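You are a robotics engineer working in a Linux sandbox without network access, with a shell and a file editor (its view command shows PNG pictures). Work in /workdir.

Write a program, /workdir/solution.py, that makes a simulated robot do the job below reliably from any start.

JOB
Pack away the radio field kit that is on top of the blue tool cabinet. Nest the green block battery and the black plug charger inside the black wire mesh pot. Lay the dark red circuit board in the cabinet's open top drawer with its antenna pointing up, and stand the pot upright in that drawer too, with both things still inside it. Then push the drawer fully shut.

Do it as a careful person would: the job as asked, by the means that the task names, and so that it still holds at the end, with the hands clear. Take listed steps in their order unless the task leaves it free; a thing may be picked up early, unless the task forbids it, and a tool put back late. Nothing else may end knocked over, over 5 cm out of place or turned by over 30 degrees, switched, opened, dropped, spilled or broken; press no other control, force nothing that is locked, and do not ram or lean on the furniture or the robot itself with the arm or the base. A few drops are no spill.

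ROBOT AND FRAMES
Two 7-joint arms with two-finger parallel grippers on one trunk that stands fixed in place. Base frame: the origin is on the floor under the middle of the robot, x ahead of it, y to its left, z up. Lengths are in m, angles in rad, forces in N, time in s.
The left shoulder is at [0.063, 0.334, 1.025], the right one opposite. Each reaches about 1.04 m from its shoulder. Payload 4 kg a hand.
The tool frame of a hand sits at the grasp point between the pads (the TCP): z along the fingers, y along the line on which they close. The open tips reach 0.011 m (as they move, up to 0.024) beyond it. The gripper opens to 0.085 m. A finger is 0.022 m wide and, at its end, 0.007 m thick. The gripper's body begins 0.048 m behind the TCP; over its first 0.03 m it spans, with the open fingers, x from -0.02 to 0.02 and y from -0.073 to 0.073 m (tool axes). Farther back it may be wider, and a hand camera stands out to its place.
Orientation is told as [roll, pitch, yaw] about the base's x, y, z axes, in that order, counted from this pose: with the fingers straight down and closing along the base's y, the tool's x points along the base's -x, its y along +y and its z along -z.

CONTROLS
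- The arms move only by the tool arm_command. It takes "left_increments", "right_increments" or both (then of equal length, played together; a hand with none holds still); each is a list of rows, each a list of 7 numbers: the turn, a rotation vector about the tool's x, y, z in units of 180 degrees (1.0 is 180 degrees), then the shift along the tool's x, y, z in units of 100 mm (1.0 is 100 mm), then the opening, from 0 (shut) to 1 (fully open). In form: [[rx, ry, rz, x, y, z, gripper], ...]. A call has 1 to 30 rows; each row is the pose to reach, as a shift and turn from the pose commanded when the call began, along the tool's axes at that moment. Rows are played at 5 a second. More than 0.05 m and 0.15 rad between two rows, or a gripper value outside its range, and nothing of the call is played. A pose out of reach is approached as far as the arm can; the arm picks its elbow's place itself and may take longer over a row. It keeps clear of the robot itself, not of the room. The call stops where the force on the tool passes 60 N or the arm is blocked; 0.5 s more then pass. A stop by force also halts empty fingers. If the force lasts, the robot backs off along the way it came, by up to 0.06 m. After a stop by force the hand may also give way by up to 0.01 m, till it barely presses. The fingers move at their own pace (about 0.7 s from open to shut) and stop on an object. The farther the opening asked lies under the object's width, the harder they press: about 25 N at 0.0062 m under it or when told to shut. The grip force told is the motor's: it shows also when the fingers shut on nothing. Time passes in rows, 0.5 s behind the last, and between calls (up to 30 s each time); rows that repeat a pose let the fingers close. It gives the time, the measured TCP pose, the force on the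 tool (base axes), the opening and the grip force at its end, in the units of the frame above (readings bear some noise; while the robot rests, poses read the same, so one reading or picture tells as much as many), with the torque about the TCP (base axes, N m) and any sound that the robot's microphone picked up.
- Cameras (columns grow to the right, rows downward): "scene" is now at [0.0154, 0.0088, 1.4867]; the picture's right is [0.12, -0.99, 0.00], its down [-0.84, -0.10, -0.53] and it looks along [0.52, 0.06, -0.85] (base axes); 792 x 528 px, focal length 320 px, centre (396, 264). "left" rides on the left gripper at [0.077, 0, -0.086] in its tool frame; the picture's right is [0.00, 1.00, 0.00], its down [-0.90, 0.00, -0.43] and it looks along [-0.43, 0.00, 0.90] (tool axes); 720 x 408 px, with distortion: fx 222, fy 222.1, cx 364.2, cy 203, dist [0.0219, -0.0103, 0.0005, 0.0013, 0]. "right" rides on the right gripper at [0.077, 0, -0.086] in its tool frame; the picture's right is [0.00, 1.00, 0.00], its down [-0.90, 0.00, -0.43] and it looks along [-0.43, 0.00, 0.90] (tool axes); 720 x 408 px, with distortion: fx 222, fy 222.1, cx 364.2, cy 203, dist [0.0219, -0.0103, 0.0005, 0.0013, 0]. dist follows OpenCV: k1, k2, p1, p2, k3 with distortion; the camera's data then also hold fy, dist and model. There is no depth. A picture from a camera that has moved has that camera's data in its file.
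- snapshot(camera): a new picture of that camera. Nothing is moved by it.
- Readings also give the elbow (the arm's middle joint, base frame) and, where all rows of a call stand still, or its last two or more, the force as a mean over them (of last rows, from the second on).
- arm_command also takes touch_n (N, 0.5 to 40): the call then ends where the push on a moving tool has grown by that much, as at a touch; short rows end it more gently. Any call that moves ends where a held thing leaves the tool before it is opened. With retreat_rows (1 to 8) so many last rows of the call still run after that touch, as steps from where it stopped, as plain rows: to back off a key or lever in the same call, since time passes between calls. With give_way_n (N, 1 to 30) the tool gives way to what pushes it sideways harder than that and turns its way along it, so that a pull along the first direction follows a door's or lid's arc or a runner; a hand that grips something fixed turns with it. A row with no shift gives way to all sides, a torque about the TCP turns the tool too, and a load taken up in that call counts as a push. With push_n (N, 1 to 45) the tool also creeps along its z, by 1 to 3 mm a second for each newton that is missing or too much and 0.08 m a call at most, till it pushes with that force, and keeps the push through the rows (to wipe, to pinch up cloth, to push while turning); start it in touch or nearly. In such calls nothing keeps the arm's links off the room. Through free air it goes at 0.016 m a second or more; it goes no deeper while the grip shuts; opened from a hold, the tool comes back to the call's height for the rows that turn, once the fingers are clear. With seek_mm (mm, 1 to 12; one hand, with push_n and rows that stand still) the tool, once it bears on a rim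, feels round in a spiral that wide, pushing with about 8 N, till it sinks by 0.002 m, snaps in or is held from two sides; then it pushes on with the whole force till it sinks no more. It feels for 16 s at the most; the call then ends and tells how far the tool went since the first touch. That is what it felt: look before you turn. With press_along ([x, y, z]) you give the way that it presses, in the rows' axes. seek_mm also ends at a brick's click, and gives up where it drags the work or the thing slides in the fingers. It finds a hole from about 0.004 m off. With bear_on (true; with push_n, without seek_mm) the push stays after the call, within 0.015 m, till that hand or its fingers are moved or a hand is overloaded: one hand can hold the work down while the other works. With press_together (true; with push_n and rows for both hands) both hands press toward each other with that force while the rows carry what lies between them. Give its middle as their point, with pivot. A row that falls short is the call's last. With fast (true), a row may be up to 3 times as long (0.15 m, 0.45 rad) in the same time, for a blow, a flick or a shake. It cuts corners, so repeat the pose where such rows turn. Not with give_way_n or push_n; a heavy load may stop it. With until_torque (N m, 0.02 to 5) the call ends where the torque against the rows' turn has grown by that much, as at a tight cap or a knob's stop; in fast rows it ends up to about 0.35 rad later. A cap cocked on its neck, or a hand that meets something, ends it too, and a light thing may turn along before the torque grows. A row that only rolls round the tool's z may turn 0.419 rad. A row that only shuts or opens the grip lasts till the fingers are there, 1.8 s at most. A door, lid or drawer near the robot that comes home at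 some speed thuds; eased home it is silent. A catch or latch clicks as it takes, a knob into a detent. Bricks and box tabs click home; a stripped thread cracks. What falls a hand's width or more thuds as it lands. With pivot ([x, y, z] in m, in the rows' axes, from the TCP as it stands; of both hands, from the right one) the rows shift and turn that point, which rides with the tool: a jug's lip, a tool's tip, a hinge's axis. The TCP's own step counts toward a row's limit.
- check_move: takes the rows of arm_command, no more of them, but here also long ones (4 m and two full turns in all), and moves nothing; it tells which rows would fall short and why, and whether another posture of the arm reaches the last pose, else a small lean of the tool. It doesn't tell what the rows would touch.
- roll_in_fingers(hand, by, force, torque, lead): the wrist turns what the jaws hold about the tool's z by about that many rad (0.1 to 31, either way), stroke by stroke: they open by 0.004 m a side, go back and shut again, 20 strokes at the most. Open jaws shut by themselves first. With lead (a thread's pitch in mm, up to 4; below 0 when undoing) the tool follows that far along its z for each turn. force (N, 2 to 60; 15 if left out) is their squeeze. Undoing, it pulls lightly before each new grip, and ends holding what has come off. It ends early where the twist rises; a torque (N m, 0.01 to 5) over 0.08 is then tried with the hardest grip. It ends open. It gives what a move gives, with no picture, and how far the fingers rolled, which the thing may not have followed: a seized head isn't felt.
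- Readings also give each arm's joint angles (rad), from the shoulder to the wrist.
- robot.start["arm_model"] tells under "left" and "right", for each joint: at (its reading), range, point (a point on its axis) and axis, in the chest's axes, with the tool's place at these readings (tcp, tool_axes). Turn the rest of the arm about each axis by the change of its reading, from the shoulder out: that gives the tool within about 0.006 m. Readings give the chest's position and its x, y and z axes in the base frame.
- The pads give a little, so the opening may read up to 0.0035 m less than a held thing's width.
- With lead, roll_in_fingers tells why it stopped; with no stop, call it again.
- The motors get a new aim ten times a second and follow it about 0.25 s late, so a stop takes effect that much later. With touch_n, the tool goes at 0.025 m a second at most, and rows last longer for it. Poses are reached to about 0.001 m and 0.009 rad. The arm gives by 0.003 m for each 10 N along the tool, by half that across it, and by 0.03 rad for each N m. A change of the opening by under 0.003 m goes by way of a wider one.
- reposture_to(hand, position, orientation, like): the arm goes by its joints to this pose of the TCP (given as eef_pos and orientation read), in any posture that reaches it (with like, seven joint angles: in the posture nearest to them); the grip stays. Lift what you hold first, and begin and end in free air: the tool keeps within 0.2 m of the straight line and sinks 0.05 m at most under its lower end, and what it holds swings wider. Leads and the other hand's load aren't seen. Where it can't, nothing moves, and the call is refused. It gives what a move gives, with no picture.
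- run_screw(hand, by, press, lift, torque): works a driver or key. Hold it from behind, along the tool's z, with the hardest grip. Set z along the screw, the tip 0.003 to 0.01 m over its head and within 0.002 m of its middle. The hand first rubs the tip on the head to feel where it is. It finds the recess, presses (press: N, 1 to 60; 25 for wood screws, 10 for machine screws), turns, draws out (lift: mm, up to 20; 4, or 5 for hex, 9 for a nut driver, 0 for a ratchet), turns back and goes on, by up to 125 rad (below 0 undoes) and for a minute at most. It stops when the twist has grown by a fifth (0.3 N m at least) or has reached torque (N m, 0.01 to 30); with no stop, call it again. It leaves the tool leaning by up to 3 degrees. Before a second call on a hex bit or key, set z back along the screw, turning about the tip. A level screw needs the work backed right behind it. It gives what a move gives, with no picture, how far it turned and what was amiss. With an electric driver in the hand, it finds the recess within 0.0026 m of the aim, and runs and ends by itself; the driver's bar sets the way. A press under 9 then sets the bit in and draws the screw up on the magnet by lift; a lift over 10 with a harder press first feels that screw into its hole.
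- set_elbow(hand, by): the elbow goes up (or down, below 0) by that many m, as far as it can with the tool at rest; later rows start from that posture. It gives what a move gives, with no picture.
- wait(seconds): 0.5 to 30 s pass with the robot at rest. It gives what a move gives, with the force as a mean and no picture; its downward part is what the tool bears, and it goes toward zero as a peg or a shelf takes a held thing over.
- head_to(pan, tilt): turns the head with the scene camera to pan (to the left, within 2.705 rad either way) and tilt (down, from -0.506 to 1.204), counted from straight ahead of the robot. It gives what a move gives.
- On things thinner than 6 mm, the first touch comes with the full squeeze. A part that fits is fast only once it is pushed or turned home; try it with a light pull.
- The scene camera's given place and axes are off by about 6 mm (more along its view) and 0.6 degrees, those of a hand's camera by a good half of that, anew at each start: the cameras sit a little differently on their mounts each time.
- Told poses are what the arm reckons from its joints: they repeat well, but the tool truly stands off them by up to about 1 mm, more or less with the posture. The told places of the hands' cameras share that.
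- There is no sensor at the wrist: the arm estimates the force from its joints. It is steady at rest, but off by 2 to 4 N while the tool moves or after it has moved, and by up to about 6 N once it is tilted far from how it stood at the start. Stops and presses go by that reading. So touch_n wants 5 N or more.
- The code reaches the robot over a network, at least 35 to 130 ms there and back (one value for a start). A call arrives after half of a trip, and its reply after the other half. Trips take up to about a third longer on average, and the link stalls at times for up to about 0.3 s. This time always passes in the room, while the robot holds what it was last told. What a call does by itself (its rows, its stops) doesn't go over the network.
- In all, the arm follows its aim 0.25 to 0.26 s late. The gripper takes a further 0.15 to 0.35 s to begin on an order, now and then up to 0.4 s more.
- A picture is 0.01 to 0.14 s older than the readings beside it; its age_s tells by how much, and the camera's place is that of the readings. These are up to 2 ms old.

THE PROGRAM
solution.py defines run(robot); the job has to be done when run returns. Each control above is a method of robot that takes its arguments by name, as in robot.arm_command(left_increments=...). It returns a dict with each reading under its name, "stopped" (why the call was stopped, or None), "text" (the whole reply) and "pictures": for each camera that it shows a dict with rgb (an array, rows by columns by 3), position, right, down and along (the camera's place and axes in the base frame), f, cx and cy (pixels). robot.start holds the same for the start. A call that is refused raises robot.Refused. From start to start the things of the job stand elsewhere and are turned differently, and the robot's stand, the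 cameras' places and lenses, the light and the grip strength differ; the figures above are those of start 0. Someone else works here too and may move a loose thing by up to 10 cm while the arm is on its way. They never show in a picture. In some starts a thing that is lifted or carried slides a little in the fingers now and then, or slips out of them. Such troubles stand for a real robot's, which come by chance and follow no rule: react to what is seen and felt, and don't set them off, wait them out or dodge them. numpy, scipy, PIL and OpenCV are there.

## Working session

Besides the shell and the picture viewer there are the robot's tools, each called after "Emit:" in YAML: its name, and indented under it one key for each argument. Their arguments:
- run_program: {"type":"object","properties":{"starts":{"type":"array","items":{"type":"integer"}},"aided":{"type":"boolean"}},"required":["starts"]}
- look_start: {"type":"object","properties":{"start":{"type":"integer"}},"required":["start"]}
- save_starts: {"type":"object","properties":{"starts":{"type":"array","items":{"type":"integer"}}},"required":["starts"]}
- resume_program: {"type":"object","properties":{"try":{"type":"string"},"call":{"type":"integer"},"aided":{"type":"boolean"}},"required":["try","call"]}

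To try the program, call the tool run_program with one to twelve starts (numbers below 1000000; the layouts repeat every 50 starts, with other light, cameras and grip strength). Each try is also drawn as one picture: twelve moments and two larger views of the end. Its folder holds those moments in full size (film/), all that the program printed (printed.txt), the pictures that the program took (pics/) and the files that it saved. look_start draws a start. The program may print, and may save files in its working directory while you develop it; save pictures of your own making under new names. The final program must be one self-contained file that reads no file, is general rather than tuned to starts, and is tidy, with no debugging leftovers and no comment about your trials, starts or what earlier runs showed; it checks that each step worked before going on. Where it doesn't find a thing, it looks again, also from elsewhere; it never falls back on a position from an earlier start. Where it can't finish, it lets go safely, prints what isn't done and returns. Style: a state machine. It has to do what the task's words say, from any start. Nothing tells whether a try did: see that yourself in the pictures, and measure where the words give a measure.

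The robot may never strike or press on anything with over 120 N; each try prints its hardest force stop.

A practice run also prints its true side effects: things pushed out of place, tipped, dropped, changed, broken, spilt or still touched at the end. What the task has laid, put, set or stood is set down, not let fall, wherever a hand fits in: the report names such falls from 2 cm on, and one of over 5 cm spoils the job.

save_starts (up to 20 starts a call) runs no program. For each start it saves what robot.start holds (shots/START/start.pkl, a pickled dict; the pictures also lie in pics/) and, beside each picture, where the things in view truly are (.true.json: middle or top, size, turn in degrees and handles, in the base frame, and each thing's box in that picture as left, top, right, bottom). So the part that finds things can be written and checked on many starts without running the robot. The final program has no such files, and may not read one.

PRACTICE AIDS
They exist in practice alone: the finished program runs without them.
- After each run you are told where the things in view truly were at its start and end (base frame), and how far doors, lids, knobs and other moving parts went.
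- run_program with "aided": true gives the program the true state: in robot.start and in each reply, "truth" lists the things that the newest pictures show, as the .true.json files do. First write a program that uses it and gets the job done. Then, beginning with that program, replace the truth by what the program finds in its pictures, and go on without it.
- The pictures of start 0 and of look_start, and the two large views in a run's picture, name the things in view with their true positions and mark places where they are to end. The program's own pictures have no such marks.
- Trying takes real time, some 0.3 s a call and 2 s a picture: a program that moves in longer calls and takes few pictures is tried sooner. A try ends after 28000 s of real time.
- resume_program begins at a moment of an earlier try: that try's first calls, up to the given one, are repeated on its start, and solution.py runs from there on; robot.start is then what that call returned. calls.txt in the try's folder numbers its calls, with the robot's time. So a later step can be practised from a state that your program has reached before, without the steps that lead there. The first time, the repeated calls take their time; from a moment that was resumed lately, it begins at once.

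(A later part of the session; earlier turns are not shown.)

View /workdir/v/a.png

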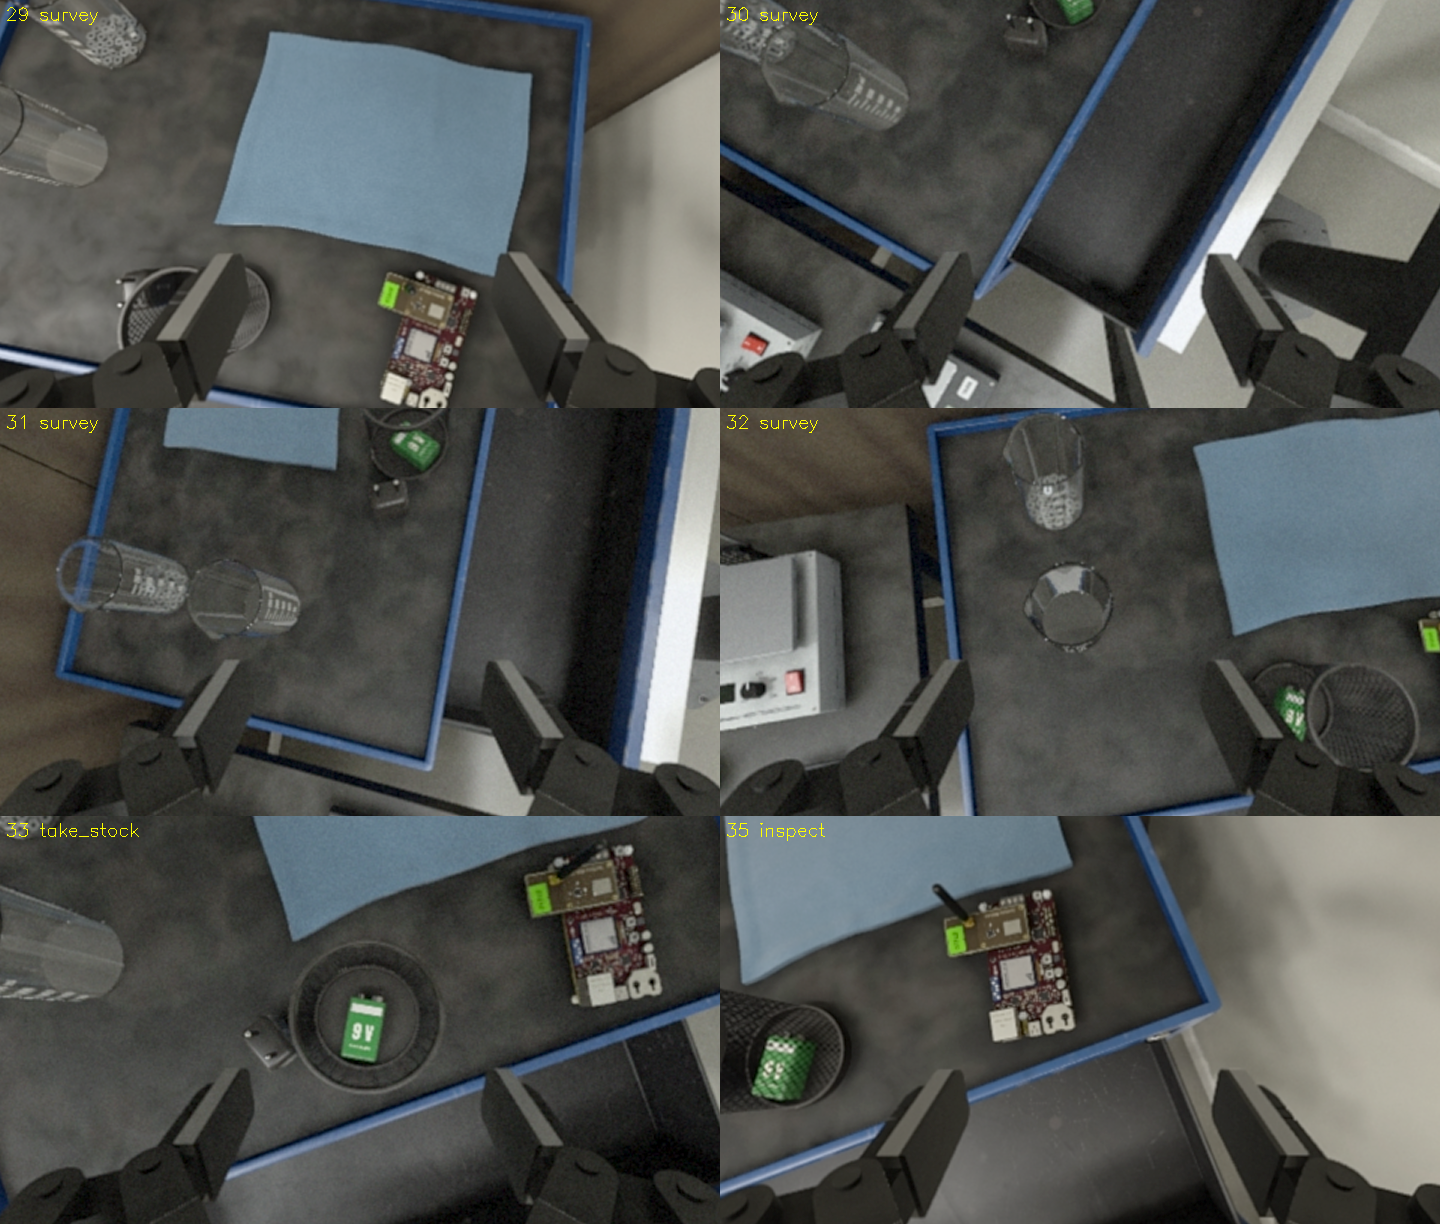

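```bash
cd /workdir && ls && wc -l src/* && cat build.sh && cat src/10_model.py
```

```text
__pycache__
build.sh
dev
mont.py
pics
runs
shots
solution.py
src
start0
tab.py
tab2.py
v
  316 src/10_model.py
  462 src/20_plan.py
  471 src/30_vision.py
  107 src/40_arm.py
  456 src/50_job.py
 1812 total
cd /workdir && cat src/10_model.py src/20_plan.py src/30_vision.py src/40_arm.py src/50_job.py > solution.py
[ "$1" = dev ] && cat dev/tail.py >> solution.py
python3 -c "import ast;ast.parse(open('solution.py').read())"; python3 -m pyflakes solution.py 2>/dev/null | head
"""Pack the radio field kit into the top drawer of the blue tool cabinet.

A state machine (class Job) looks at the cabinet, nests the battery and the charger in the
pot, lays the board in the drawer, stands the pot beside it and pushes the drawer shut.
Everything is located in the cameras' pictures; only the sizes of the robot, the furniture
and the things are built in. Poses are 4 x 4 matrices in the base frame, in m and rad.
"""
from collections import Counter
from contextlib import suppress
from copy import copy
from dataclasses import dataclass, field, replace
from enum import Enum, auto
from itertools import product

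import cv2
import numpy as np
from scipy.optimize import least_squares
from scipy.spatial.transform import Rotation

# ---------------------------------------------------------------------------- geometry

X, Y, Z = np.eye(3)
DEG = np.pi / 180


def shift(offset):
    """The translation(s) by offset."""
    offset = np.asarray(offset, float)
    pose = np.tile(np.eye(4), offset.shape[:-1] + (1, 1))
    pose[..., :3, 3] = offset
    return pose


def turn(axis, angle=1.0):
    """The rotation(s) by angle about axis."""
    vector = np.asarray(angle, float)[..., None] * axis
    pose = shift(np.zeros_like(vector))
    matrices = Rotation.from_rotvec(vector.reshape(-1, 3)).as_matrix()
    pose[..., :3, :3] = matrices.reshape(vector.shape[:-1] + (3, 3))
    return pose


def inverse(pose):
    return np.linalg.inv(pose)


def place(pose):
    return pose[..., :3, 3]


def axes_of(pose):
    """The pose(s) moved to the origin."""
    return shift(-place(pose)) @ pose


def carry(pose, points):
    """The points (n x 3) as seen from outside the pose(s)."""
    return points @ np.swapaxes(pose[..., :3, :3], -1, -2) + pose[..., None, :3, 3]


def rotation_vector(pose):
    return Rotation.from_matrix(pose[..., :3, :3]).as_rotvec()


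def length(vector):
    return np.linalg.norm(vector, axis=-1)


def difference(first, second):
    """How far apart two poses are, and by how much they are turned against each other."""
    return length(place(first) - place(second)), length(rotation_vector(inverse(first) @ second))


def levelled(pose):
    """The pose's axes, turned the shortest way until one of them is upright."""
    steepest = pose[:3, np.abs(pose[2, :3]).argmax()]
    up = steepest * np.sign(steepest[2])
    return turn(unit(np.cross(up, Z)), np.arccos(min(up[2], 1))) @ axes_of(pose)


def unit(vector):
    return vector / np.maximum(length(vector), 1e-9)[..., None]


def grid(*ranges):
    """All combinations of the values, as one array for each range."""
    return [values.ravel() for values in np.meshgrid(*ranges, indexing="ij")]


def ring(radius, height, count):
    angle = np.linspace(0, 2 * np.pi, count, endpoint=False)
    return np.stack([radius * np.cos(angle), radius * np.sin(angle), 0 * angle + height], -1)


@dataclass
class Box:
    low: tuple
    high: tuple

    @property
    def middle(self):
        return (np.array(self.low) + self.high) / 2

    @property
    def half(self):
        return (np.array(self.high) - self.low) / 2

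    def points(self):
        return np.array(list(product(*zip(self.low, self.high))))

    def edge_points(self, spacing=0.02):
        steps = [np.linspace(a, b, int((b - a) / spacing) + 2) for a, b in zip(self.low, self.high)]
        points = np.stack(grid(*steps), -1)
        return points[np.isclose(np.abs(points - self.middle), self.half).sum(1) >= 2]

    def distance(self, points):
        over = np.abs(points - self.middle) - self.half
        return length(np.maximum(over, 0)) + np.minimum(over.max(-1), 0)


@dataclass
class Tube:
    """An upright cylinder about the z axis; solid if inner is 0."""
    inner: float
    outer: float
    low: float
    high: float

    def points(self):
        return np.vstack([ring(self.outer, z, 16) for z in (self.low, self.high)])

    def edge_points(self, spacing=0.05):
        heights = np.linspace(self.low, self.high, int((self.high - self.low) / spacing) + 2)
        return np.vstack([ring(self.outer, z, 12) for z in heights])

    def distance(self, points):
        radius = length(points[..., :2])
        across = np.maximum(radius - self.outer, self.inner - radius if self.inner else -1)
        along = np.maximum(points[..., 2] - self.high, self.low - points[..., 2])
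        outside = np.hypot(np.maximum(across, 0), np.maximum(along, 0))
        return outside + np.minimum(np.maximum(across, along), 0)


@dataclass
class Body:
    """A rigid set of boxes and tubes at a pose."""
    parts: list
    pose: np.ndarray = field(default_factory=lambda: np.eye(4))

    def distance(self, points):
        own = (points - place(self.pose)) @ self.pose[:3, :3]
        return np.min([part.distance(own) for part in self.parts], axis=0)


def clearance(bodies, poses, balls):
    """For each pose, the least gap between the balls (x, y, z, radius) on it and the bodies."""
    centres = carry(poses, balls[:, :3])
    return np.min([(body.distance(centres) - balls[:, 3]).min(-1) for body in bodies], axis=0)


# ---------------------------------------------------------------------------- the things

BATTERY, CHARGER, BOARD, POT, BEAKER = "battery", "charger", "circuit board", "pot", "beaker"
POT_INNER, POT_OUTER, POT_HEIGHT, POT_FLOOR = 0.036, 0.040, 0.098, 0.004
BEAKER_RADIUS, BEAKER_HEIGHT = 0.037, 0.096  # with its spout
CLOTH_THICKNESS = 0.004

SHAPES = {
    BATTERY: [Box((-0.013, -0.009, -0.024), (0.013, 0.009, 0.021)),
              Box((-0.010, -0.004, 0.021), (0.010, 0.004, 0.024))],
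    CHARGER: [Box((-0.031, -0.018, -0.012), (0.012, 0.018, 0.012)),
              Box((0.012, -0.0115, -0.002), (0.031, 0.0115, 0.002))],
    BOARD: [Box((-0.0305, -0.058, -0.008), (0.0305, 0.058, -0.0005)),  # the board itself
            Box((0.0125, 0.037, -0.001), (0.031, 0.059, 0.014)),       # its network jack
            Box((-0.0305, -0.058, -0.001), (-0.008, 0.058, 0.007)),    # its buttons
            Box((-0.007, -0.048, -0.001), (0.058, -0.016, 0.013)),     # the radio module
            Box((0.032, -0.044, 0.013), (0.041, -0.035, 0.062))],      # the antenna
    POT: [Tube(POT_INNER, POT_OUTER, -POT_HEIGHT / 2, POT_HEIGHT / 2),
          Tube(0, POT_OUTER, -POT_HEIGHT / 2, POT_FLOOR - POT_HEIGHT / 2)],
}
SOLIDS = {**SHAPES, POT: [Tube(0, POT_OUTER, -POT_HEIGHT / 2, POT_HEIGHT / 2)],
          BEAKER: [Tube(0, BEAKER_RADIUS, -BEAKER_HEIGHT / 2, BEAKER_HEIGHT / 2)]}


def outline(name):
    """Points that span the thing, in its own frame."""
    return np.vstack([part.points() for part in SHAPES[name]])


def specks(name):
    """Balls of no size along the thing's edges."""
    points = np.vstack([part.edge_points() for part in SOLIDS[name]])
    return np.c_[points, np.zeros(len(points))]


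def lowest(name, pose):
    return carry(pose, outline(name))[..., 2].min(-1)


def resting(name, pose, level):
    """The pose(s), raised or lowered so that the thing stands on that level."""
    return shift((level - lowest(name, pose))[..., None] * Z) @ pose


# ---------------------------------------------------------------------------- the cabinet
# Its frame lies on the floor under the middle of its top, with x toward its back.

TOP, LIP_TOP, DRAWER_FLOOR, DRAWER_TOP, HANDLE_HEIGHT = 0.85, 0.8605, 0.706, 0.821, 0.803
MAT_HALF, TOP_HALF = np.array([0.222, 0.322]), np.array([0.230, 0.330])
DRAWER_HALF, PANEL_HALF, PANEL_THICKNESS, HANDLE_DEPTH = 0.29, 0.305, 0.016, 0.033
SIDE_WALL, BACK_WALL = -0.49, 0.24
GAP = 0.004  # the least room that any planned move leaves


def furniture(drawer_out):
    """The cabinet, its drawer and what adjoins it; fingertips may come close to the floors."""
    (x, y), (mat_x, mat_y) = TOP_HALF, MAT_HALF
    panel = -x - drawer_out
    parts = [Box((-x, -y, DRAWER_TOP), (x, y, TOP - GAP)),
             Box((panel, -y, 0), (x, y, DRAWER_FLOOR - GAP)),
             Box((panel, -PANEL_HALF, 0), (panel + PANEL_THICKNESS, PANEL_HALF, DRAWER_TOP)),
             Box((panel - HANDLE_DEPTH, -PANEL_HALF, 0.79), (panel, PANEL_HALF, DRAWER_TOP - GAP)),
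             Box((-2, -2, 0), (1, SIDE_WALL + 0.02, 3)),
             Box((BACK_WALL, -2, 0), (1, 2, 3)),
             Box((-2, y + 0.03, 0), (1, 2, 0.90))]
    for sign in (-1, 1):
        xs, ys = sorted([sign * mat_x, sign * x]), sorted([sign * mat_y, sign * y])
        sides = sorted([sign * DRAWER_HALF, sign * y])
        parts += [Box((xs[0], -y, DRAWER_TOP), (xs[1], y, LIP_TOP)),
                  Box((-x, ys[0], DRAWER_TOP), (x, ys[1], LIP_TOP)),
                  Box((panel, sides[0], 0), (x, sides[1], DRAWER_TOP))]
    return parts


# ---------------------------------------------------------------------------- the robot

SIDES = ("left", "right")
MIRROR = {"left": np.eye(4), "right": np.diag([1.0, -1.0, 1.0, 1.0])}
SHOULDER = np.array([0.06, 0.33, 1.025])
UPPER_ARM, FOREARM, HAND = 0.4208, 0.3143, 0.3097
FULL_OPENING = 0.085
FINGERS_DOWN = np.diag([-1.0, 1.0, -1.0, 1.0])
PARKED = {"left": shift([0.32, 0.40, 1.15]) @ turn(Z, np.pi) @ FINGERS_DOWN,
          "right": shift([0.32, -0.32, 1.15]) @ turn(Z, np.pi) @ FINGERS_DOWN}
HAND_CAMERA = shift([0.077, 0, -0.086]) @ turn(Y, -25.5 * DEG) @ turn(Z, 90 * DEG)
TRUNK = Body([Box((-0.2, -0.46, 0), (0.16, 0.46, 0.92)), Box((-0.2, -0.09, 0), (0.10, 0.09, 1.7))])


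def posture(side, pose):
    """The joint angles that reach the pose(s) with the elbow up, and how far the wrist is out."""
    pose = MIRROR[side] @ pose @ MIRROR[side]
    wrist = place(pose) - HAND * pose[..., :3, 2] - SHOULDER
    reach = length(wrist)
    span = np.clip(reach, 0.15, UPPER_ARM + FOREARM - 1e-4)
    heading = np.arctan2(wrist[..., 1], wrist[..., 0])
    bend = np.arccos((span ** 2 - UPPER_ARM ** 2 - FOREARM ** 2) / (2 * UPPER_ARM * FOREARM))
    lean = (np.arccos(wrist[..., 2] / reach)
            - np.arccos((span ** 2 + UPPER_ARM ** 2 - FOREARM ** 2) / (2 * span * UPPER_ARM)))
    hand = turn(Y, -lean - bend) @ turn(Z, -heading) @ pose
    joints = [-heading, lean, 0 * lean, bend, np.arctan2(hand[..., 1, 2], hand[..., 0, 2]),
              np.arccos(np.clip(hand[..., 2, 2], -1, 1)), np.arctan2(-hand[..., 2, 1], hand[..., 2, 0])]
    return np.stack(joints, -1), reach


def tool_pose(side, joints):
    """The pose(s) of the tool at these joint angles."""
    q = np.moveaxis(joints, -1, 0)
    pose = (shift(SHOULDER) @ turn(Z, -q[0]) @ turn(Y, q[1]) @ turn(Z, q[2]) @ shift(UPPER_ARM * Z)
            @ turn(Y, q[3]) @ turn(Z, q[4]) @ shift(FOREARM * Z)
            @ turn(Y, q[5]) @ turn(Z, q[6] + np.pi) @ shift(HAND * Z))
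    return MIRROR[side] @ pose @ MIRROR[side]


def elbow_place(side, pose):
    """Where the elbow is when it is held up."""
    heading, lean = posture(side, pose)[0][:2]
    return place(MIRROR[side] @ shift(SHOULDER) @ turn(Z, -heading) @ turn(Y, lean) @ shift(UPPER_ARM * Z))


def strain(side, pose):
    """0 for pose(s) that the arm takes with ease, rising toward its limits, infinite beyond."""
    joints, reach = posture(side, pose)
    q = np.abs(np.moveaxis(joints, -1, 0))
    used = np.stack([(reach - 0.69) / 0.041, (q[0] - 1.3) / 0.6, (q[3] - 2.15) / 0.27, (q[4] - 1.3) / 0.7,
                     (q[5] - 1.8) / 0.19, (0.6 - q[5]) / 0.35, (q[6] - 2.3) / 0.55])
    return np.where(used.max(0) > 1, np.inf, (np.maximum(used, 0) ** 2).sum(0))


def fingertip(opening):
    """How far the fingertips reach beyond the TCP."""
    return np.sqrt(0.0575 ** 2 - (opening / 2 - 0.0057) ** 2) - 0.0332


PAD_BALLS = 16  # so many of the hand's balls, the first ones, make up the fingers' ends


def hand_balls(opening):
    """Balls (x, y, z, radius) that cover the hand and the wrist, in the tool frame."""
    tip, half = fingertip(opening), opening / 2
    finger = [(0.004, 0.004, 0.004), (0.004, 0.013, 0.004), (0.0045, 0.022, 0.0045), (0.006, 0.031, 0.005),
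              (0.008, 0.037, 0.006), (0.010, 0.043, 0.007), (0.022, 0.051, 0.009)]
    balls = [(x, sign * (half + out), tip - back, radius)
             for out, back, radius in finger for sign in (-1, 1) for x in (-0.007, 0.007)]
    for sign in (-1, 1):
        balls += [(0, sign * (half + 0.007), tip - 0.060, 0.019), (0, sign * (0.5 * half + 0.036), tip - 0.072, 0.016),
                  (0, sign * (0.15 * half + 0.049), tip - 0.092, 0.016)]
    balls += [(0, 0, -0.072, 0.026), (0, 0, -0.10, 0.042), (0, 0, -0.135, 0.047), (0, 0, -0.17, 0.048),
              (0, 0, -0.21, 0.048), (0, 0, -0.26, 0.05), (0, 0, -HAND, 0.06),
              (0.055, 0, -0.12, 0.02), (0.056, 0, -0.148, 0.023)]
    for sign in (-1, 1):
        balls += [(0.083, sign * 0.008, -0.099, 0.027), (0.056, sign * 0.03, -0.148, 0.024),
                  (-0.046, sign * 0.008, -0.101, 0.017), (-0.046, sign * 0.008, -0.12, 0.017)]
    return np.array(balls)


HAND_BALLS = len(hand_balls(0))
```

```bash
cd /workdir && cat src/20_plan.py
```

```text
# ---------------------------------------------------------------------------- planning

TRAVEL_GAP = 0.03   # room kept on the way from one place to another
APPROACH = 0.06     # the straight last stretch toward a grasp
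LET_GO = 0.005      # the fingers open by this much more than a thing's width to release it
SHALLOW = 0.012     # a grip no deeper than this keeps to the middle of the thing
DRAG = 0.05         # how far a thing that is hemmed in is dragged at a time
PUSH_START = 0.025  # the fingertips begin so far before the drawer's handle
FAIR_GRASP, FAIR_ENDING = 8.0, 10.0  # costs beyond which a first move is worth its trouble
RIM_WIDTH = POT_OUTER - POT_INNER
# The part that is taken, the thing's axis along which the fingers close, their depth, their y on it and a cost.
GRIPS = {BATTERY: [(0, 1, 0.022, 0, 0), (0, 0, 0.022, 0, 0), (0, 1, 0.014, 0, 3), (0, 0, 0.014, 0, 3)],
         CHARGER: [(0, 1, 0.020, 0, 0), (0, 2, 0.020, 0, 0), (0, 1, 0.0093, 0, 9)],
         BOARD: [(0, 0, 0.0055, 0.004, 0), (1, 1, 0.010, 0, 2), (0, 0, 0.0055, 0.024, 3), (0, 0, 0.0055, 0.044, 5)]}
# A slanted grasp lets a small thing hang deep into the pot and pass its rim with room to spare.
BEST_SLANT = {BATTERY: 40 * DEG, CHARGER: 45 * DEG, BOARD: 0, POT: 0}


@dataclass
class Room:
    """What is known of the workplace."""
    cabinet: np.ndarray = None
    drawer_out: float = 0.0
    things: dict = field(default_factory=dict)   # the poses of those that are not in the pot
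    nested: set = field(default_factory=set)     # the names of those that are
    stowed: set = field(default_factory=set)     # and of those that have been set down in the drawer
    beakers: list = field(default_factory=list)  # their poses
    cloth: Body = None
    failed_grasps: list = field(default_factory=list)

    def obstacles(self, side, without=(), lidded=False):
        """All that this hand has to keep clear of, with the other one parked; lidded counts the pot as solid."""
        bodies = [Body(furniture(self.drawer_out), self.cabinet), TRUNK]
        bodies += [Body(SOLIDS[BEAKER], pose) for pose in self.beakers]
        bodies += [Body([Box((-0.06, -0.07, -HAND - 0.05), (0.10, 0.07, 0.02))], pose)
                   for other, pose in PARKED.items() if other != side]
        bodies += [Body((SOLIDS if lidded else SHAPES)[name], pose)
                   for name, pose in self.things.items() if name not in without]
        return bodies + ([self.cloth] if self.cloth else [])

    def level_under(self, places):
        """The height of the mat or of the open drawer's floor under the place(s), elsewhere 0."""
        x, y, _ = np.moveaxis((places - place(self.cabinet)) @ self.cabinet[:3, :3], -1, 0)
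        on_mat = (np.abs(x) < MAT_HALF[0]) & (np.abs(y) < MAT_HALF[1])
        before = -TOP_HALF[0] - x
        in_drawer = (before > 0) & (before < self.drawer_out - PANEL_THICKNESS) & (np.abs(y) < DRAWER_HALF)
        return on_mat * TOP + in_drawer * DRAWER_FLOOR

    def settled(self, pots):
        """The pot's upright pose(s), tilted where it stands on the mat but reaches over the front lip."""
        back = place(inverse(self.cabinet) @ pots)[..., 0] + POT_OUTER
        span = back + MAT_HALF[0]
        leans = (span < 2 * POT_OUTER - 0.003) & (self.level_under(place(pots)) == TOP)
        heel = self.cabinet @ shift(back[..., None] * X + TOP * Z)
        return heel @ turn(Y, leans * np.arctan2(LIP_TOP - TOP, span)) @ inverse(heel) @ pots

    def on_cloth(self, point):
        return self.cloth is not None and self.cloth.distance(point * (1, 1, 0) + 0.5 * Z) < -0.01

    def in_drawer(self, name):
        return name in self.things and abs(lowest(name, self.things[name]) - DRAWER_FLOOR) < 0.01

    def slide_drawer(self, out):
        """Notes that the drawer, with what is in it, now is that far out."""
        way = shift((self.drawer_out - out) * self.cabinet[:3, 0])
        self.things = {name: way @ pose if self.in_drawer(name) else pose for name, pose in self.things.items()}
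        self.drawer_out = out


@dataclass
class Grasp:
    name: str
    side: str
    pose: np.ndarray      # the tool when the fingers shut
    hold: np.ndarray      # the thing in the tool frame once they have
    width: float
    opening: float        # the fingers on the way in
    cost: float

    @property
    def ready(self):
        return self.pose @ shift(-APPROACH * Z)

    def balls(self, opening=None):
        """The hand with the thing in it."""
        load = specks(self.name)
        load[:, :3] = carry(self.hold, load[:, :3])
        return np.vstack([hand_balls(opening or self.width), load])


def line(start, end, step=0.008, angle=0.06):
    """Poses from start to end, evenly spaced, both included."""
    offset, vector = place(end) - place(start), rotation_vector(inverse(start) @ end)
    count = int(max(length(offset) / step, length(vector) / angle)) + 2
    share = np.linspace(0, 1, count)
    return shift(share[:, None] * offset) @ start @ turn(vector, share)


def passable(side, poses, balls, bodies, gap):
    """Whether the arm can follow the poses without a flip, keeping the gap."""
    if not np.isfinite(strain(side, poses[difference(poses[0], poses)[0] > 0.015])).all():
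        return False
    if np.abs(np.diff(posture(side, poses)[0], axis=0)).max(initial=0) > 0.6:
        return False
    return clearance(bodies, poses, balls).min() >= gap


def sweeps(side, start, end, upright):
    """Ways across from start to end, before any obstacle is considered."""
    offset = place(end) - place(start)
    if upright:
        yaw = rotation_vector(end @ inverse(start))[2]
        for angle in (yaw, yaw - 2 * np.pi * np.sign(yaw)):
            share = np.linspace(0, 1, int(length(offset) / 0.015 + abs(angle) / 0.12) + 2)
            early, late = np.minimum(2 * share, 1), np.maximum(2 * share - 1, 0)
            for moved, turned in ((share, share), (early, late), (late, early)):
                yield shift(place(start) + moved[:, None] * offset) @ turn(Z, turned * angle) @ axes_of(start)
        return
    first, last = posture(side, start)[0], posture(side, end)[0]
    share = np.linspace(0, 1, int(max(length(offset) / 0.015, np.abs(last - first).max() / 0.08)) + 2)[:, None]
    poses = tool_pose(side, first + share * (last - first))
    yield shift(place(start) + share * offset) @ axes_of(poses)
    yield poses


def leads(side, pose, balls, bodies, gap):
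    """Short, clear ways out from the pose: up, then back along the fingers."""
    ways = []
    for up, back in ((0, 0), (0, 0.035), (0, 0.08), (0.025, 0.035), (0.025, 0.08), (0, 0.13), (0.05, 0.08)):
        corner = shift(up * Z) @ pose
        ways.append(np.concatenate([line(pose, corner), line(corner, corner @ shift(-back * Z))]))
    return [way for way in ways if passable(side, way, balls, bodies, gap)]


def raised(poses, balls, bodies, gap):
    """The way through the poses, lifted wherever that is needed to keep the gap."""
    lifts = np.arange(0, 0.25, 0.01)
    blocked = clearance(bodies, shift(lifts[:, None, None] * Z) @ poses, balls) < gap
    need = np.pad((blocked * (lifts[:, None] + 0.01)).max(0), 1, mode="edge")
    poses = shift(np.max([need[:-2], need[1:-1], need[2:]], axis=0)[:, None] * Z) @ poses
    return np.concatenate([line(a, b, 0.02, 0.12)[:-1] for a, b in zip(poses, poses[1:])] + [poses[-1:]])


def route(side, start, end, balls, bodies, upright=False):
    """Legs (lists of poses) from start to end that pass over everything, or None.

    A load that has to stay upright is kept as low as its way allows. Any other way leads high
    enough to clear the pot wherever it stands.
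    """
    gap = min(GAP, clearance(bodies, np.array([start, end]), balls).min()) - 0.001
    distance, angle = difference(start, end)
    if distance < 0.03 and angle < 0.4 and passable(side, line(start, end), balls, bodies, gap):
        return [start[None], line(start, end), end[None]]
    exits, entries = leads(side, start, balls, bodies, gap), leads(side, end, balls, bodies, gap)[:3]
    for height, room in ((TRAVEL_GAP if upright else POT_HEIGHT + 0.02, TRAVEL_GAP), (0.015, 0.012)):
        for into, out in product(entries, exits):
            for poses in sweeps(side, out[-1], into[-1], upright):
                lift = TOP + height - (carry(poses, balls[:, :3])[..., 2] - balls[:, 3]).min(-1)
                poses = shift((lift if upright else np.maximum(lift, 0))[:, None] * Z) @ poses
                if np.isfinite(strain(side, poses)).all():
                    across = raised(poses, balls, bodies, room)
                    legs = [np.concatenate([out, line(out[-1], across[0])]), across,
                            np.concatenate([line(across[-1], into[-1]), into[::-1]])]
                    if passable(side, np.concatenate(legs), balls, bodies, gap):
                        return legs
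    return None


def top_of(box, pose):
    return carry(pose, box.middle[None])[0] + np.abs(pose[2, :3]) @ box.half * Z


def grip_lines(name, pose):
    """Yields where the fingers can take the thing.

    Each is a point on its top, the closing direction, the width, how far the pads may go
    along it and below it, and a cost.
    """
    if name == POT:
        rim = carry(pose, ring(POT_OUTER - RIM_WIDTH / 2, POT_HEIGHT / 2, 18))
        for top, (depth, cost) in product(rim, [(0.026, 0), (0.017, 3)]):
            yield top, unit((top - rim.mean(0)) * (1, 1, 0)), RIM_WIDTH, -0.008, depth, cost
        return
    axes = pose[:3, :3].T
    for index, axis, depth, aside, cost in GRIPS[name]:
        part = SHAPES[name][index]
        if abs(axes[axis, 2]) < 0.5:
            top, closing = top_of(part, pose) + aside * axes[1], unit(axes[axis] * (1, 1, 0))
            spare = max(np.abs(axes @ np.cross(closing, Z)) @ part.half - 0.012, 0)
            yield top, closing, 2 * part.half[axis], spare * (name != BOARD and depth > SHALLOW), depth, cost


def grasp_choices(name, pose):
    """Tool poses round the thing, the same as if square to it, the widths and the costs."""
    small = name in (BATTERY, CHARGER)
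    leans = np.arange(-21, 22, 7) * DEG if small else [0.0]
    skews = np.arange(-40, 41, 10) * DEG if small else [0.0]
    flip, slant, lean, skew = grid([0, np.pi], np.arange(-67.5, 68, 7.5) * DEG, leans, skews)
    choices = []
    for top, closing, width, spare, depth, extra in grip_lines(name, pose):
        best = BEST_SLANT[name] if depth > SHALLOW else 0
        cost = ((np.abs(slant) - best) / (25 * DEG)) ** 2 + (lean / (5 * DEG)) ** 2 + (skew / (7 * DEG)) ** 2
        heading = turn(Z, np.arctan2(closing[1], closing[0]) - np.pi / 2)
        upright = turn(Y, -slant) @ turn(Z, flip) @ FINGERS_DOWN
        square, actual = heading @ upright, heading @ turn(Z, skew) @ turn(X, lean) @ upright
        corner = 0.008 * np.cos(slant) + 0.011 * np.abs(np.sin(slant))
        deepest = np.maximum(top[2] - depth, lowest(name, pose) + 0.0015 + (width / 2 + 0.015) * np.abs(np.sin(lean)))
        point = top - np.outer(np.clip(slant / (45 * DEG), -1, 1) * spare, heading[:3, 0])
        point[:, 2] = deepest + corner
        pad = shift((0.008 - fingertip(width)) * Z)
        choices.append((shift(point) @ actual @ pad, shift(point) @ square @ pad, 0 * cost + width, cost + extra))
    return [np.concatenate(column) for column in zip(*choices)]


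def hidden(room, side, target, tools):
    """Whether something else stands between the hand's camera and the target, for each tool pose."""
    points = target + np.linspace(0.25, 1, 8)[:, None, None] * (place(tools @ HAND_CAMERA) - target)
    bodies = [body for body in room.obstacles(side, lidded=True) if length(place(body.pose) - target) > 0.001]
    return np.min([body.distance(points).min(0) for body in bodies], axis=0) < 0.015


def grasps(room, name, sides=SIDES, like=None):
    """The reachable, unobstructed grasps of a thing, best first; like is a pose to keep near."""
    pose, found = room.things[name], []
    tools, squares, widths, plain = grasp_choices(name, pose)
    for failed in room.failed_grasps:
        distance, angle = difference(failed, tools)
        plain += 5 * ((distance < 0.02) & (angle < 25 * DEG))
    unlike = 0 * plain if like is None else 8 * difference(like, tools)[1] + 100 * difference(like, tools)[0]
    for side, width in product(sides, np.unique(widths)):
        cost = plain + unlike + strain(side, tools) + strain(side, tools @ shift(-APPROACH * Z))
        order = np.array([i for i in np.argsort(cost) if np.isfinite(cost[i]) and widths[i] == width], int)
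        if not len(order):
            continue
        shut = clearance(room.obstacles(side, without=[name]), tools[order], hand_balls(width))
        order, shut = order[shut >= GAP][:150], shut[shut >= GAP][:150]
        if not len(order):
            continue
        cost[order] += 2 * hidden(room, side, place(pose), tools[order] @ shift(-APPROACH * Z))
        way_in = tools[order] @ shift(-np.linspace(0, APPROACH, 5)[:, None, None] * Z)
        for extra, narrowness in ((0.024, 0), (0.016, 0.4), (0.010, 1.5)):
            opening = min(width + extra, FULL_OPENING)
            gap = np.minimum(clearance(room.obstacles(side), way_in, hand_balls(opening)).min(0), shut)
            total = cost[order] + narrowness + (np.maximum(0.008 - gap, 0) / 0.004) ** 2
            found += [(total[k], Grasp(name, side, tools[i], inverse(squares[i]) @ pose, width, opening,
                                       total[k] - unlike[i])) for k, i in enumerate(order) if gap[k] >= GAP]
    return [grasp for _, grasp in sorted(found, key=lambda entry: entry[0])]


def nestings(room, grasp):
    """Ways into the pot for the held thing, best first: the tool's pose over the rim and at the release."""
    pot = place(room.things[POT])
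    rim = pot[2] + POT_HEIGHT / 2
    floor = rim - POT_HEIGHT + POT_FLOOR
    outward = unit((pot - MIRROR[grasp.side][:3, :3] @ SHOULDER) * (1, 1, 0))
    yaw, slant = grid(np.arange(0, 360, 15) * DEG, np.arange(0, 46, 5) * DEG)
    tools = turn(np.cross(outward, Z), slant) @ turn(Z, yaw) @ FINGERS_DOWN
    hand = hand_balls(grasp.width + LET_GO)
    load, fingers = carry(tools @ grasp.hold, outline(grasp.name)), carry(tools, hand[:, :3])

    # Centre what goes in, then lower it until the knuckles are at the rim or the thing at the bottom.
    entering = np.concatenate([load, fingers[:, :PAD_BALLS]], axis=1)[..., :2]
    padding = np.r_[np.zeros(load.shape[1]), hand[:PAD_BALLS, 3]]
    centre = entering.mean(1)
    for step in range(2, 80):
        farthest = (length(entering - centre[:, None]) + padding).argmax(1)
        centre += (entering[np.arange(len(tools)), farthest] - centre) / step
    spare = POT_INNER - (length(entering - centre[:, None]) + padding).max(1)
    inside = np.maximum(POT_INNER - length(fingers[..., :2] - centre[:, None]), 0)
    reach = hand[:, 3] + 0.003
    over_rim = np.where(inside < reach, np.sqrt(np.maximum(reach ** 2 - inside ** 2, 0)) - fingers[..., 2], -1)
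    height = np.maximum(rim + over_rim.max(1), floor + 0.001 - load[..., 2].min(1))
    release = shift(np.c_[pot[:2] - centre, height]) @ tools
    bottom = np.minimum(load[..., 2].min(1), (fingers[..., 2] - hand[:, 3]).min(1))
    above = shift(np.c_[pot[:2] - centre, rim + TRAVEL_GAP - bottom]) @ tools

    held = release @ grasp.hold
    fall = place(held)[:, 2] - floor
    cost = (fall / 0.02 + (np.maximum(0.008 - spare, 0) / 0.003) ** 2 + (slant / (30 * DEG)) ** 2
            + strain(grasp.side, release) + strain(grasp.side, above))
    if grasp.name == BATTERY:  # on its side it leaves the most room for the charger
        cost += 7 * np.maximum(np.abs(held[:, 2, 2]) - np.cos(60 * DEG), 0)
    others = room.obstacles(grasp.side, without=[grasp.name, POT])
    cost[(clearance(others, release, hand) < GAP) | (spare < -0.002)] = np.inf
    return [(cost[i], above[i], release[i]) for i in np.argsort(cost) if np.isfinite(cost[i])]


def settings(room, grasp, spots, level, cost_of):
    """Ways to stand the held thing on one of the spots, best first: the tool's pose above and down."""
    index, yaw = grid(np.arange(len(spots)), np.arange(0, 360, 15) * DEG)
    things = resting(grasp.name, shift(spots[index]) @ turn(Z, yaw) @ levelled(grasp.pose @ grasp.hold), level)
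    down = things @ inverse(grasp.hold)
    lift = TOP + TRAVEL_GAP + 0.005 - level
    above = shift(lift * Z) @ down
    cost = cost_of(things) + strain(grasp.side, down) + strain(grasp.side, above)
    cost += 0.15 * np.abs(posture(grasp.side, down)[0][:, 6] - posture(grasp.side, grasp.pose)[0][6])
    keep = np.argsort(cost)[:min(np.isfinite(cost).sum(), 500)]
    if not len(keep):
        return []
    down, above, cost = down[keep], above[keep], cost[keep]
    # Measured well above the floor, the gap tells how much room there is beside the hand and its load.
    way_down = shift(np.linspace(0.02, lift, 5)[:, None, None] * Z) @ down
    bodies, balls = room.obstacles(grasp.side, without=[grasp.name]), grasp.balls(grasp.width + 2 * LET_GO)
    gap = np.minimum(clearance(bodies, way_down, balls).min(0), clearance(bodies, down, balls[PAD_BALLS:HAND_BALLS]))
    cost = np.where(gap < 2 * GAP, np.inf, cost + (np.maximum(0.022 - gap, 0) / 0.006) ** 2)
    return [(cost[i], above[i], down[i]) for i in np.argsort(cost) if np.isfinite(cost[i])]


def crowding(poses, spots, distance):
    return sum(np.maximum(distance - length(place(poses)[:, :2] - spot[:2]), 0) / 0.03 for spot in spots)


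def drawer_places(room, grasp):
    """Ways to set the held thing into the open part of the drawer, away from what is there."""
    middle = -TOP_HALF[0] - (room.drawer_out - PANEL_THICKNESS) / 2
    x, y = grid(middle + np.linspace(-0.03, 0.03, 5), np.linspace(-0.21, 0.21, 13))
    others = [place(pose) for name, pose in room.things.items() if name != grasp.name and room.in_drawer(name)]

    def cost_of(things):
        sideways = place(inverse(room.cabinet) @ things)[:, 1]
        leaves_room = np.maximum(sideways + 0.13, 0) / 0.05 if grasp.name == BOARD else 0
        way = length(place(things @ inverse(grasp.hold)) - place(grasp.pose))
        return crowding(things, others, 0.2) + leaves_room + 3 * way

    return settings(room, grasp, carry(room.cabinet, np.c_[x, y, 0 * x]), DRAWER_FLOOR, cost_of)


def top_places(room, grasp):
    """Ways to set the held thing on a free, handy spot at the front of the cabinet's top."""
    x, y = grid(np.linspace(-0.165, -0.125, 3), np.linspace(-0.26, 0.26, 27))
    others = [place(pose) for name, pose in room.things.items() if name != grasp.name]

    def cost_of(things):
        points = carry(things, outline(grasp.name))
        margin = 0.012 if grasp.name == POT else 0.025
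        inside = (np.abs(carry(inverse(room.cabinet), points)[..., :2]) < MAT_HALF - margin).all((1, 2))
        if room.cloth:
            inside &= room.cloth.distance(points * (1, 1, 0) + TOP * Z).min(-1) > 0.003
        far = np.min([length((place(things) - MIRROR[side][:3, :3] @ SHOULDER)[:, :2]) for side in SIDES], axis=0)
        cost = crowding(things, others, 0.18) + crowding(things, map(place, room.beakers), 0.13)
        way, angle = difference(grasp.pose, things @ inverse(grasp.hold))
        return np.where(inside, cost + np.maximum(far - 0.66, 0) / 0.05 + 4 * way + 0.5 * angle, np.inf)

    return settings(room, grasp, carry(room.cabinet, np.c_[x, y, 0 * x]), TOP, cost_of)


@dataclass
class Plan:
    """How a thing is taken, and brought to its goal: nestings, drawer_places or top_places."""
    grasp: Grasp
    goal: object
    cost: float           # of the way it ends
    legs: list            # from the grasp to the pose above the goal
    above: np.ndarray
    down: np.ndarray


def delivery(room, grasp, goal, start=None):
    """The best plan for a thing held so, or None; start is the tool's pose if it has left the place of the grasp."""
    choices = goal(room, grasp)
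    if start is not None:
        choices.sort(key=lambda choice: choice[0] + difference(start, choice[1])[1])
    bodies = room.obstacles(grasp.side, without=[grasp.name], lidded=True)
    for cost, above, down in choices[:3] + choices[3:60:8]:
        legs = route(grasp.side, grasp.pose if start is None else start, above, grasp.balls(), bodies,
                     upright=grasp.name in (BOARD, POT))
        if legs:
            return Plan(grasp, goal, cost, legs, above, down)
    return None


def best_plan(room, name, goal):
    """The best of the plans that begin with clearly different grasps, or None."""
    tried, plans = [], []
    for grasp in grasps(room, name):
        if len(tried) == 10 or (len(tried) >= 4 and plans):
            break
        if all(other.side != grasp.side or difference(other.pose, grasp.pose)[1] > 20 * DEG for other in tried):
            tried.append(grasp)
            plans += filter(None, [delivery(room, grasp, goal)])
    return min(plans, key=lambda plan: plan.grasp.cost + plan.cost, default=None)


def next_plan(room, name, may_move):
    """How to get on with a thing: straight to its goal or, where that is awkward, after a move on the top."""
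    goal = drawer_places if name in (BOARD, POT) else nestings

    def awkwardness(plan):
        return max(plan.grasp.cost - FAIR_GRASP, 0) + max(plan.cost - FAIR_ENDING, 0) if plan else np.inf

    direct = best_plan(room, name, goal)
    if not awkwardness(direct):
        return direct
    aside = best_plan(room, POT, top_places) if goal is nestings and may_move(POT) else None
    if aside:
        moved = replace(room, things={**room.things, POT: aside.down @ aside.grasp.hold})
        if awkwardness(best_plan(moved, name, goal)) < awkwardness(direct) - 3:
            return aside
    if may_move(name) and (not direct or direct.grasp.cost > FAIR_GRASP):
        return best_plan(room, name, top_places) or direct
    return direct


def drags(room, name):
    """Ways to drag a thing into the open under the shut fingers, best first: the hand, its pose on it and the shift."""
    pose, found = room.things[name], []
    bearing, slant, roll = grid(np.arange(-60, 61, 15) * DEG, np.arange(0, 68, 7.5) * DEG, np.arange(0, 360, 15) * DEG)
    tools = turn(Z, bearing) @ turn(Y, -slant) @ turn(Z, roll) @ FINGERS_DOWN
    tips = carry(tools, Box((-0.011, -0.007, fingertip(0)), (0.011, 0.007, fingertip(0))).points())
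    tools = shift(top_of(SHAPES[name][0], pose) - tips[np.arange(len(tools)), tips[..., 2].argmin(1)]) @ tools
    others = [place(other) for other in room.beakers + list(room.things.values()) if other is not pose]
    share, back = grid(np.linspace(0.1, 1.1, 4), np.linspace(0, APPROACH, 3))  # the fingers bear ahead of its middle
    for side, way in product(SIDES, ring(DRAG, 0, 12)):
        bodies = room.obstacles(side, without=[name])
        if clearance(bodies, shift(np.outer(share, way)) @ pose, specks(name)).min() < -0.002:
            continue
        paths = shift(np.outer(share, way)[:, None]) @ tools @ shift(-np.outer(back, Z)[:, None])
        cost = slant + strain(side, paths[[0, -3]]).sum(0) + crowding(shift([way]) @ pose, others, 0.15) + way[0] / DRAG
        keep = np.flatnonzero(np.isfinite(cost))
        keep = keep[clearance(bodies, paths[0, keep], hand_balls(0)) > GAP]
        gap = clearance(bodies, paths[:, keep], hand_balls(0)).min(0)
        cost[keep] += np.maximum(0.015 - gap, 0) / 0.004
        found += [(cost[i], side, paths[0, i], way) for i in keep[gap > GAP]]
    return [entry[1:] for entry in sorted(found, key=lambda entry: entry[0])]


def viewpoints(room, side, target, distance, best_slant, roll):
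    """Tool poses from which the hand's camera looks down at the target, with their costs, best first.

    They keep near the given distance, the slant of the view and the roll of the wrist.
    """
    outward = unit((target - MIRROR[side][:3, :3] @ SHOULDER) * (1, 1, 0))
    yaw, slant, farther = grid(np.arange(0, 360, 10) * DEG, np.arange(-15, 56, 5) * DEG, [0, 0.03, 0.06])
    cameras = turn(np.cross(outward, Z), slant) @ turn(Z, yaw) @ FINGERS_DOWN
    tools = shift(target) @ cameras @ shift(-(distance + farther)[:, None] * Z) @ inverse(HAND_CAMERA)
    cost = (strain(side, tools) + ((slant - best_slant) / (12 * DEG)) ** 2 + farther / 0.03
            + 2 * np.abs(posture(side, tools)[0][:, 6] - roll) + 6 * hidden(room, side, target, tools))
    cost[clearance(room.obstacles(side), tools, hand_balls(FULL_OPENING)) < TRAVEL_GAP] = np.inf
    return [(cost[i], tools[i]) for i in np.argsort(cost) if np.isfinite(cost[i])]


def pushes(room):
    """Ways to shut the drawer with the fingertips, best first: the hand, its pose before and with the drawer home."""
    y, flip, first, last = grid(np.linspace(-0.2, 0.2, 9), [0, np.pi], *[np.arange(-20, 51, 10) * DEG] * 2)

    def touching(slant, out):
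        tools = turn(Y, -slant) @ turn(Z, flip) @ FINGERS_DOWN
        corners = carry(tools, np.array([[x, 0, fingertip(0)] for x in (-0.011, 0.011)]))
        face = np.c_[0 * y - TOP_HALF[0] - HANDLE_DEPTH - out, y, 0 * y + HANDLE_HEIGHT]
        return room.cabinet @ shift(face - corners[np.arange(len(y)), corners[..., 0].argmax(1)]) @ tools

    before, home = touching(first, room.drawer_out + PUSH_START), touching(last, 0)
    found = []
    for side in SIDES:
        cost = (strain(side, home) + strain(side, before) + (y / 0.1) ** 2
                + ((last - 30 * DEG) / (20 * DEG)) ** 2 + np.abs(last - first) / (10 * DEG))
        gap = np.minimum(clearance(room.obstacles(side), before, hand_balls(0)),
                         clearance(replace(room, drawer_out=-0.01).obstacles(side), home, hand_balls(0)))
        found += [(cost[i], side, before[i], home[i]) for i in np.flatnonzero(np.isfinite(cost) & (gap > 2 * GAP))]
    return [entry[1:] for entry in sorted(found, key=lambda entry: entry[0])]
```

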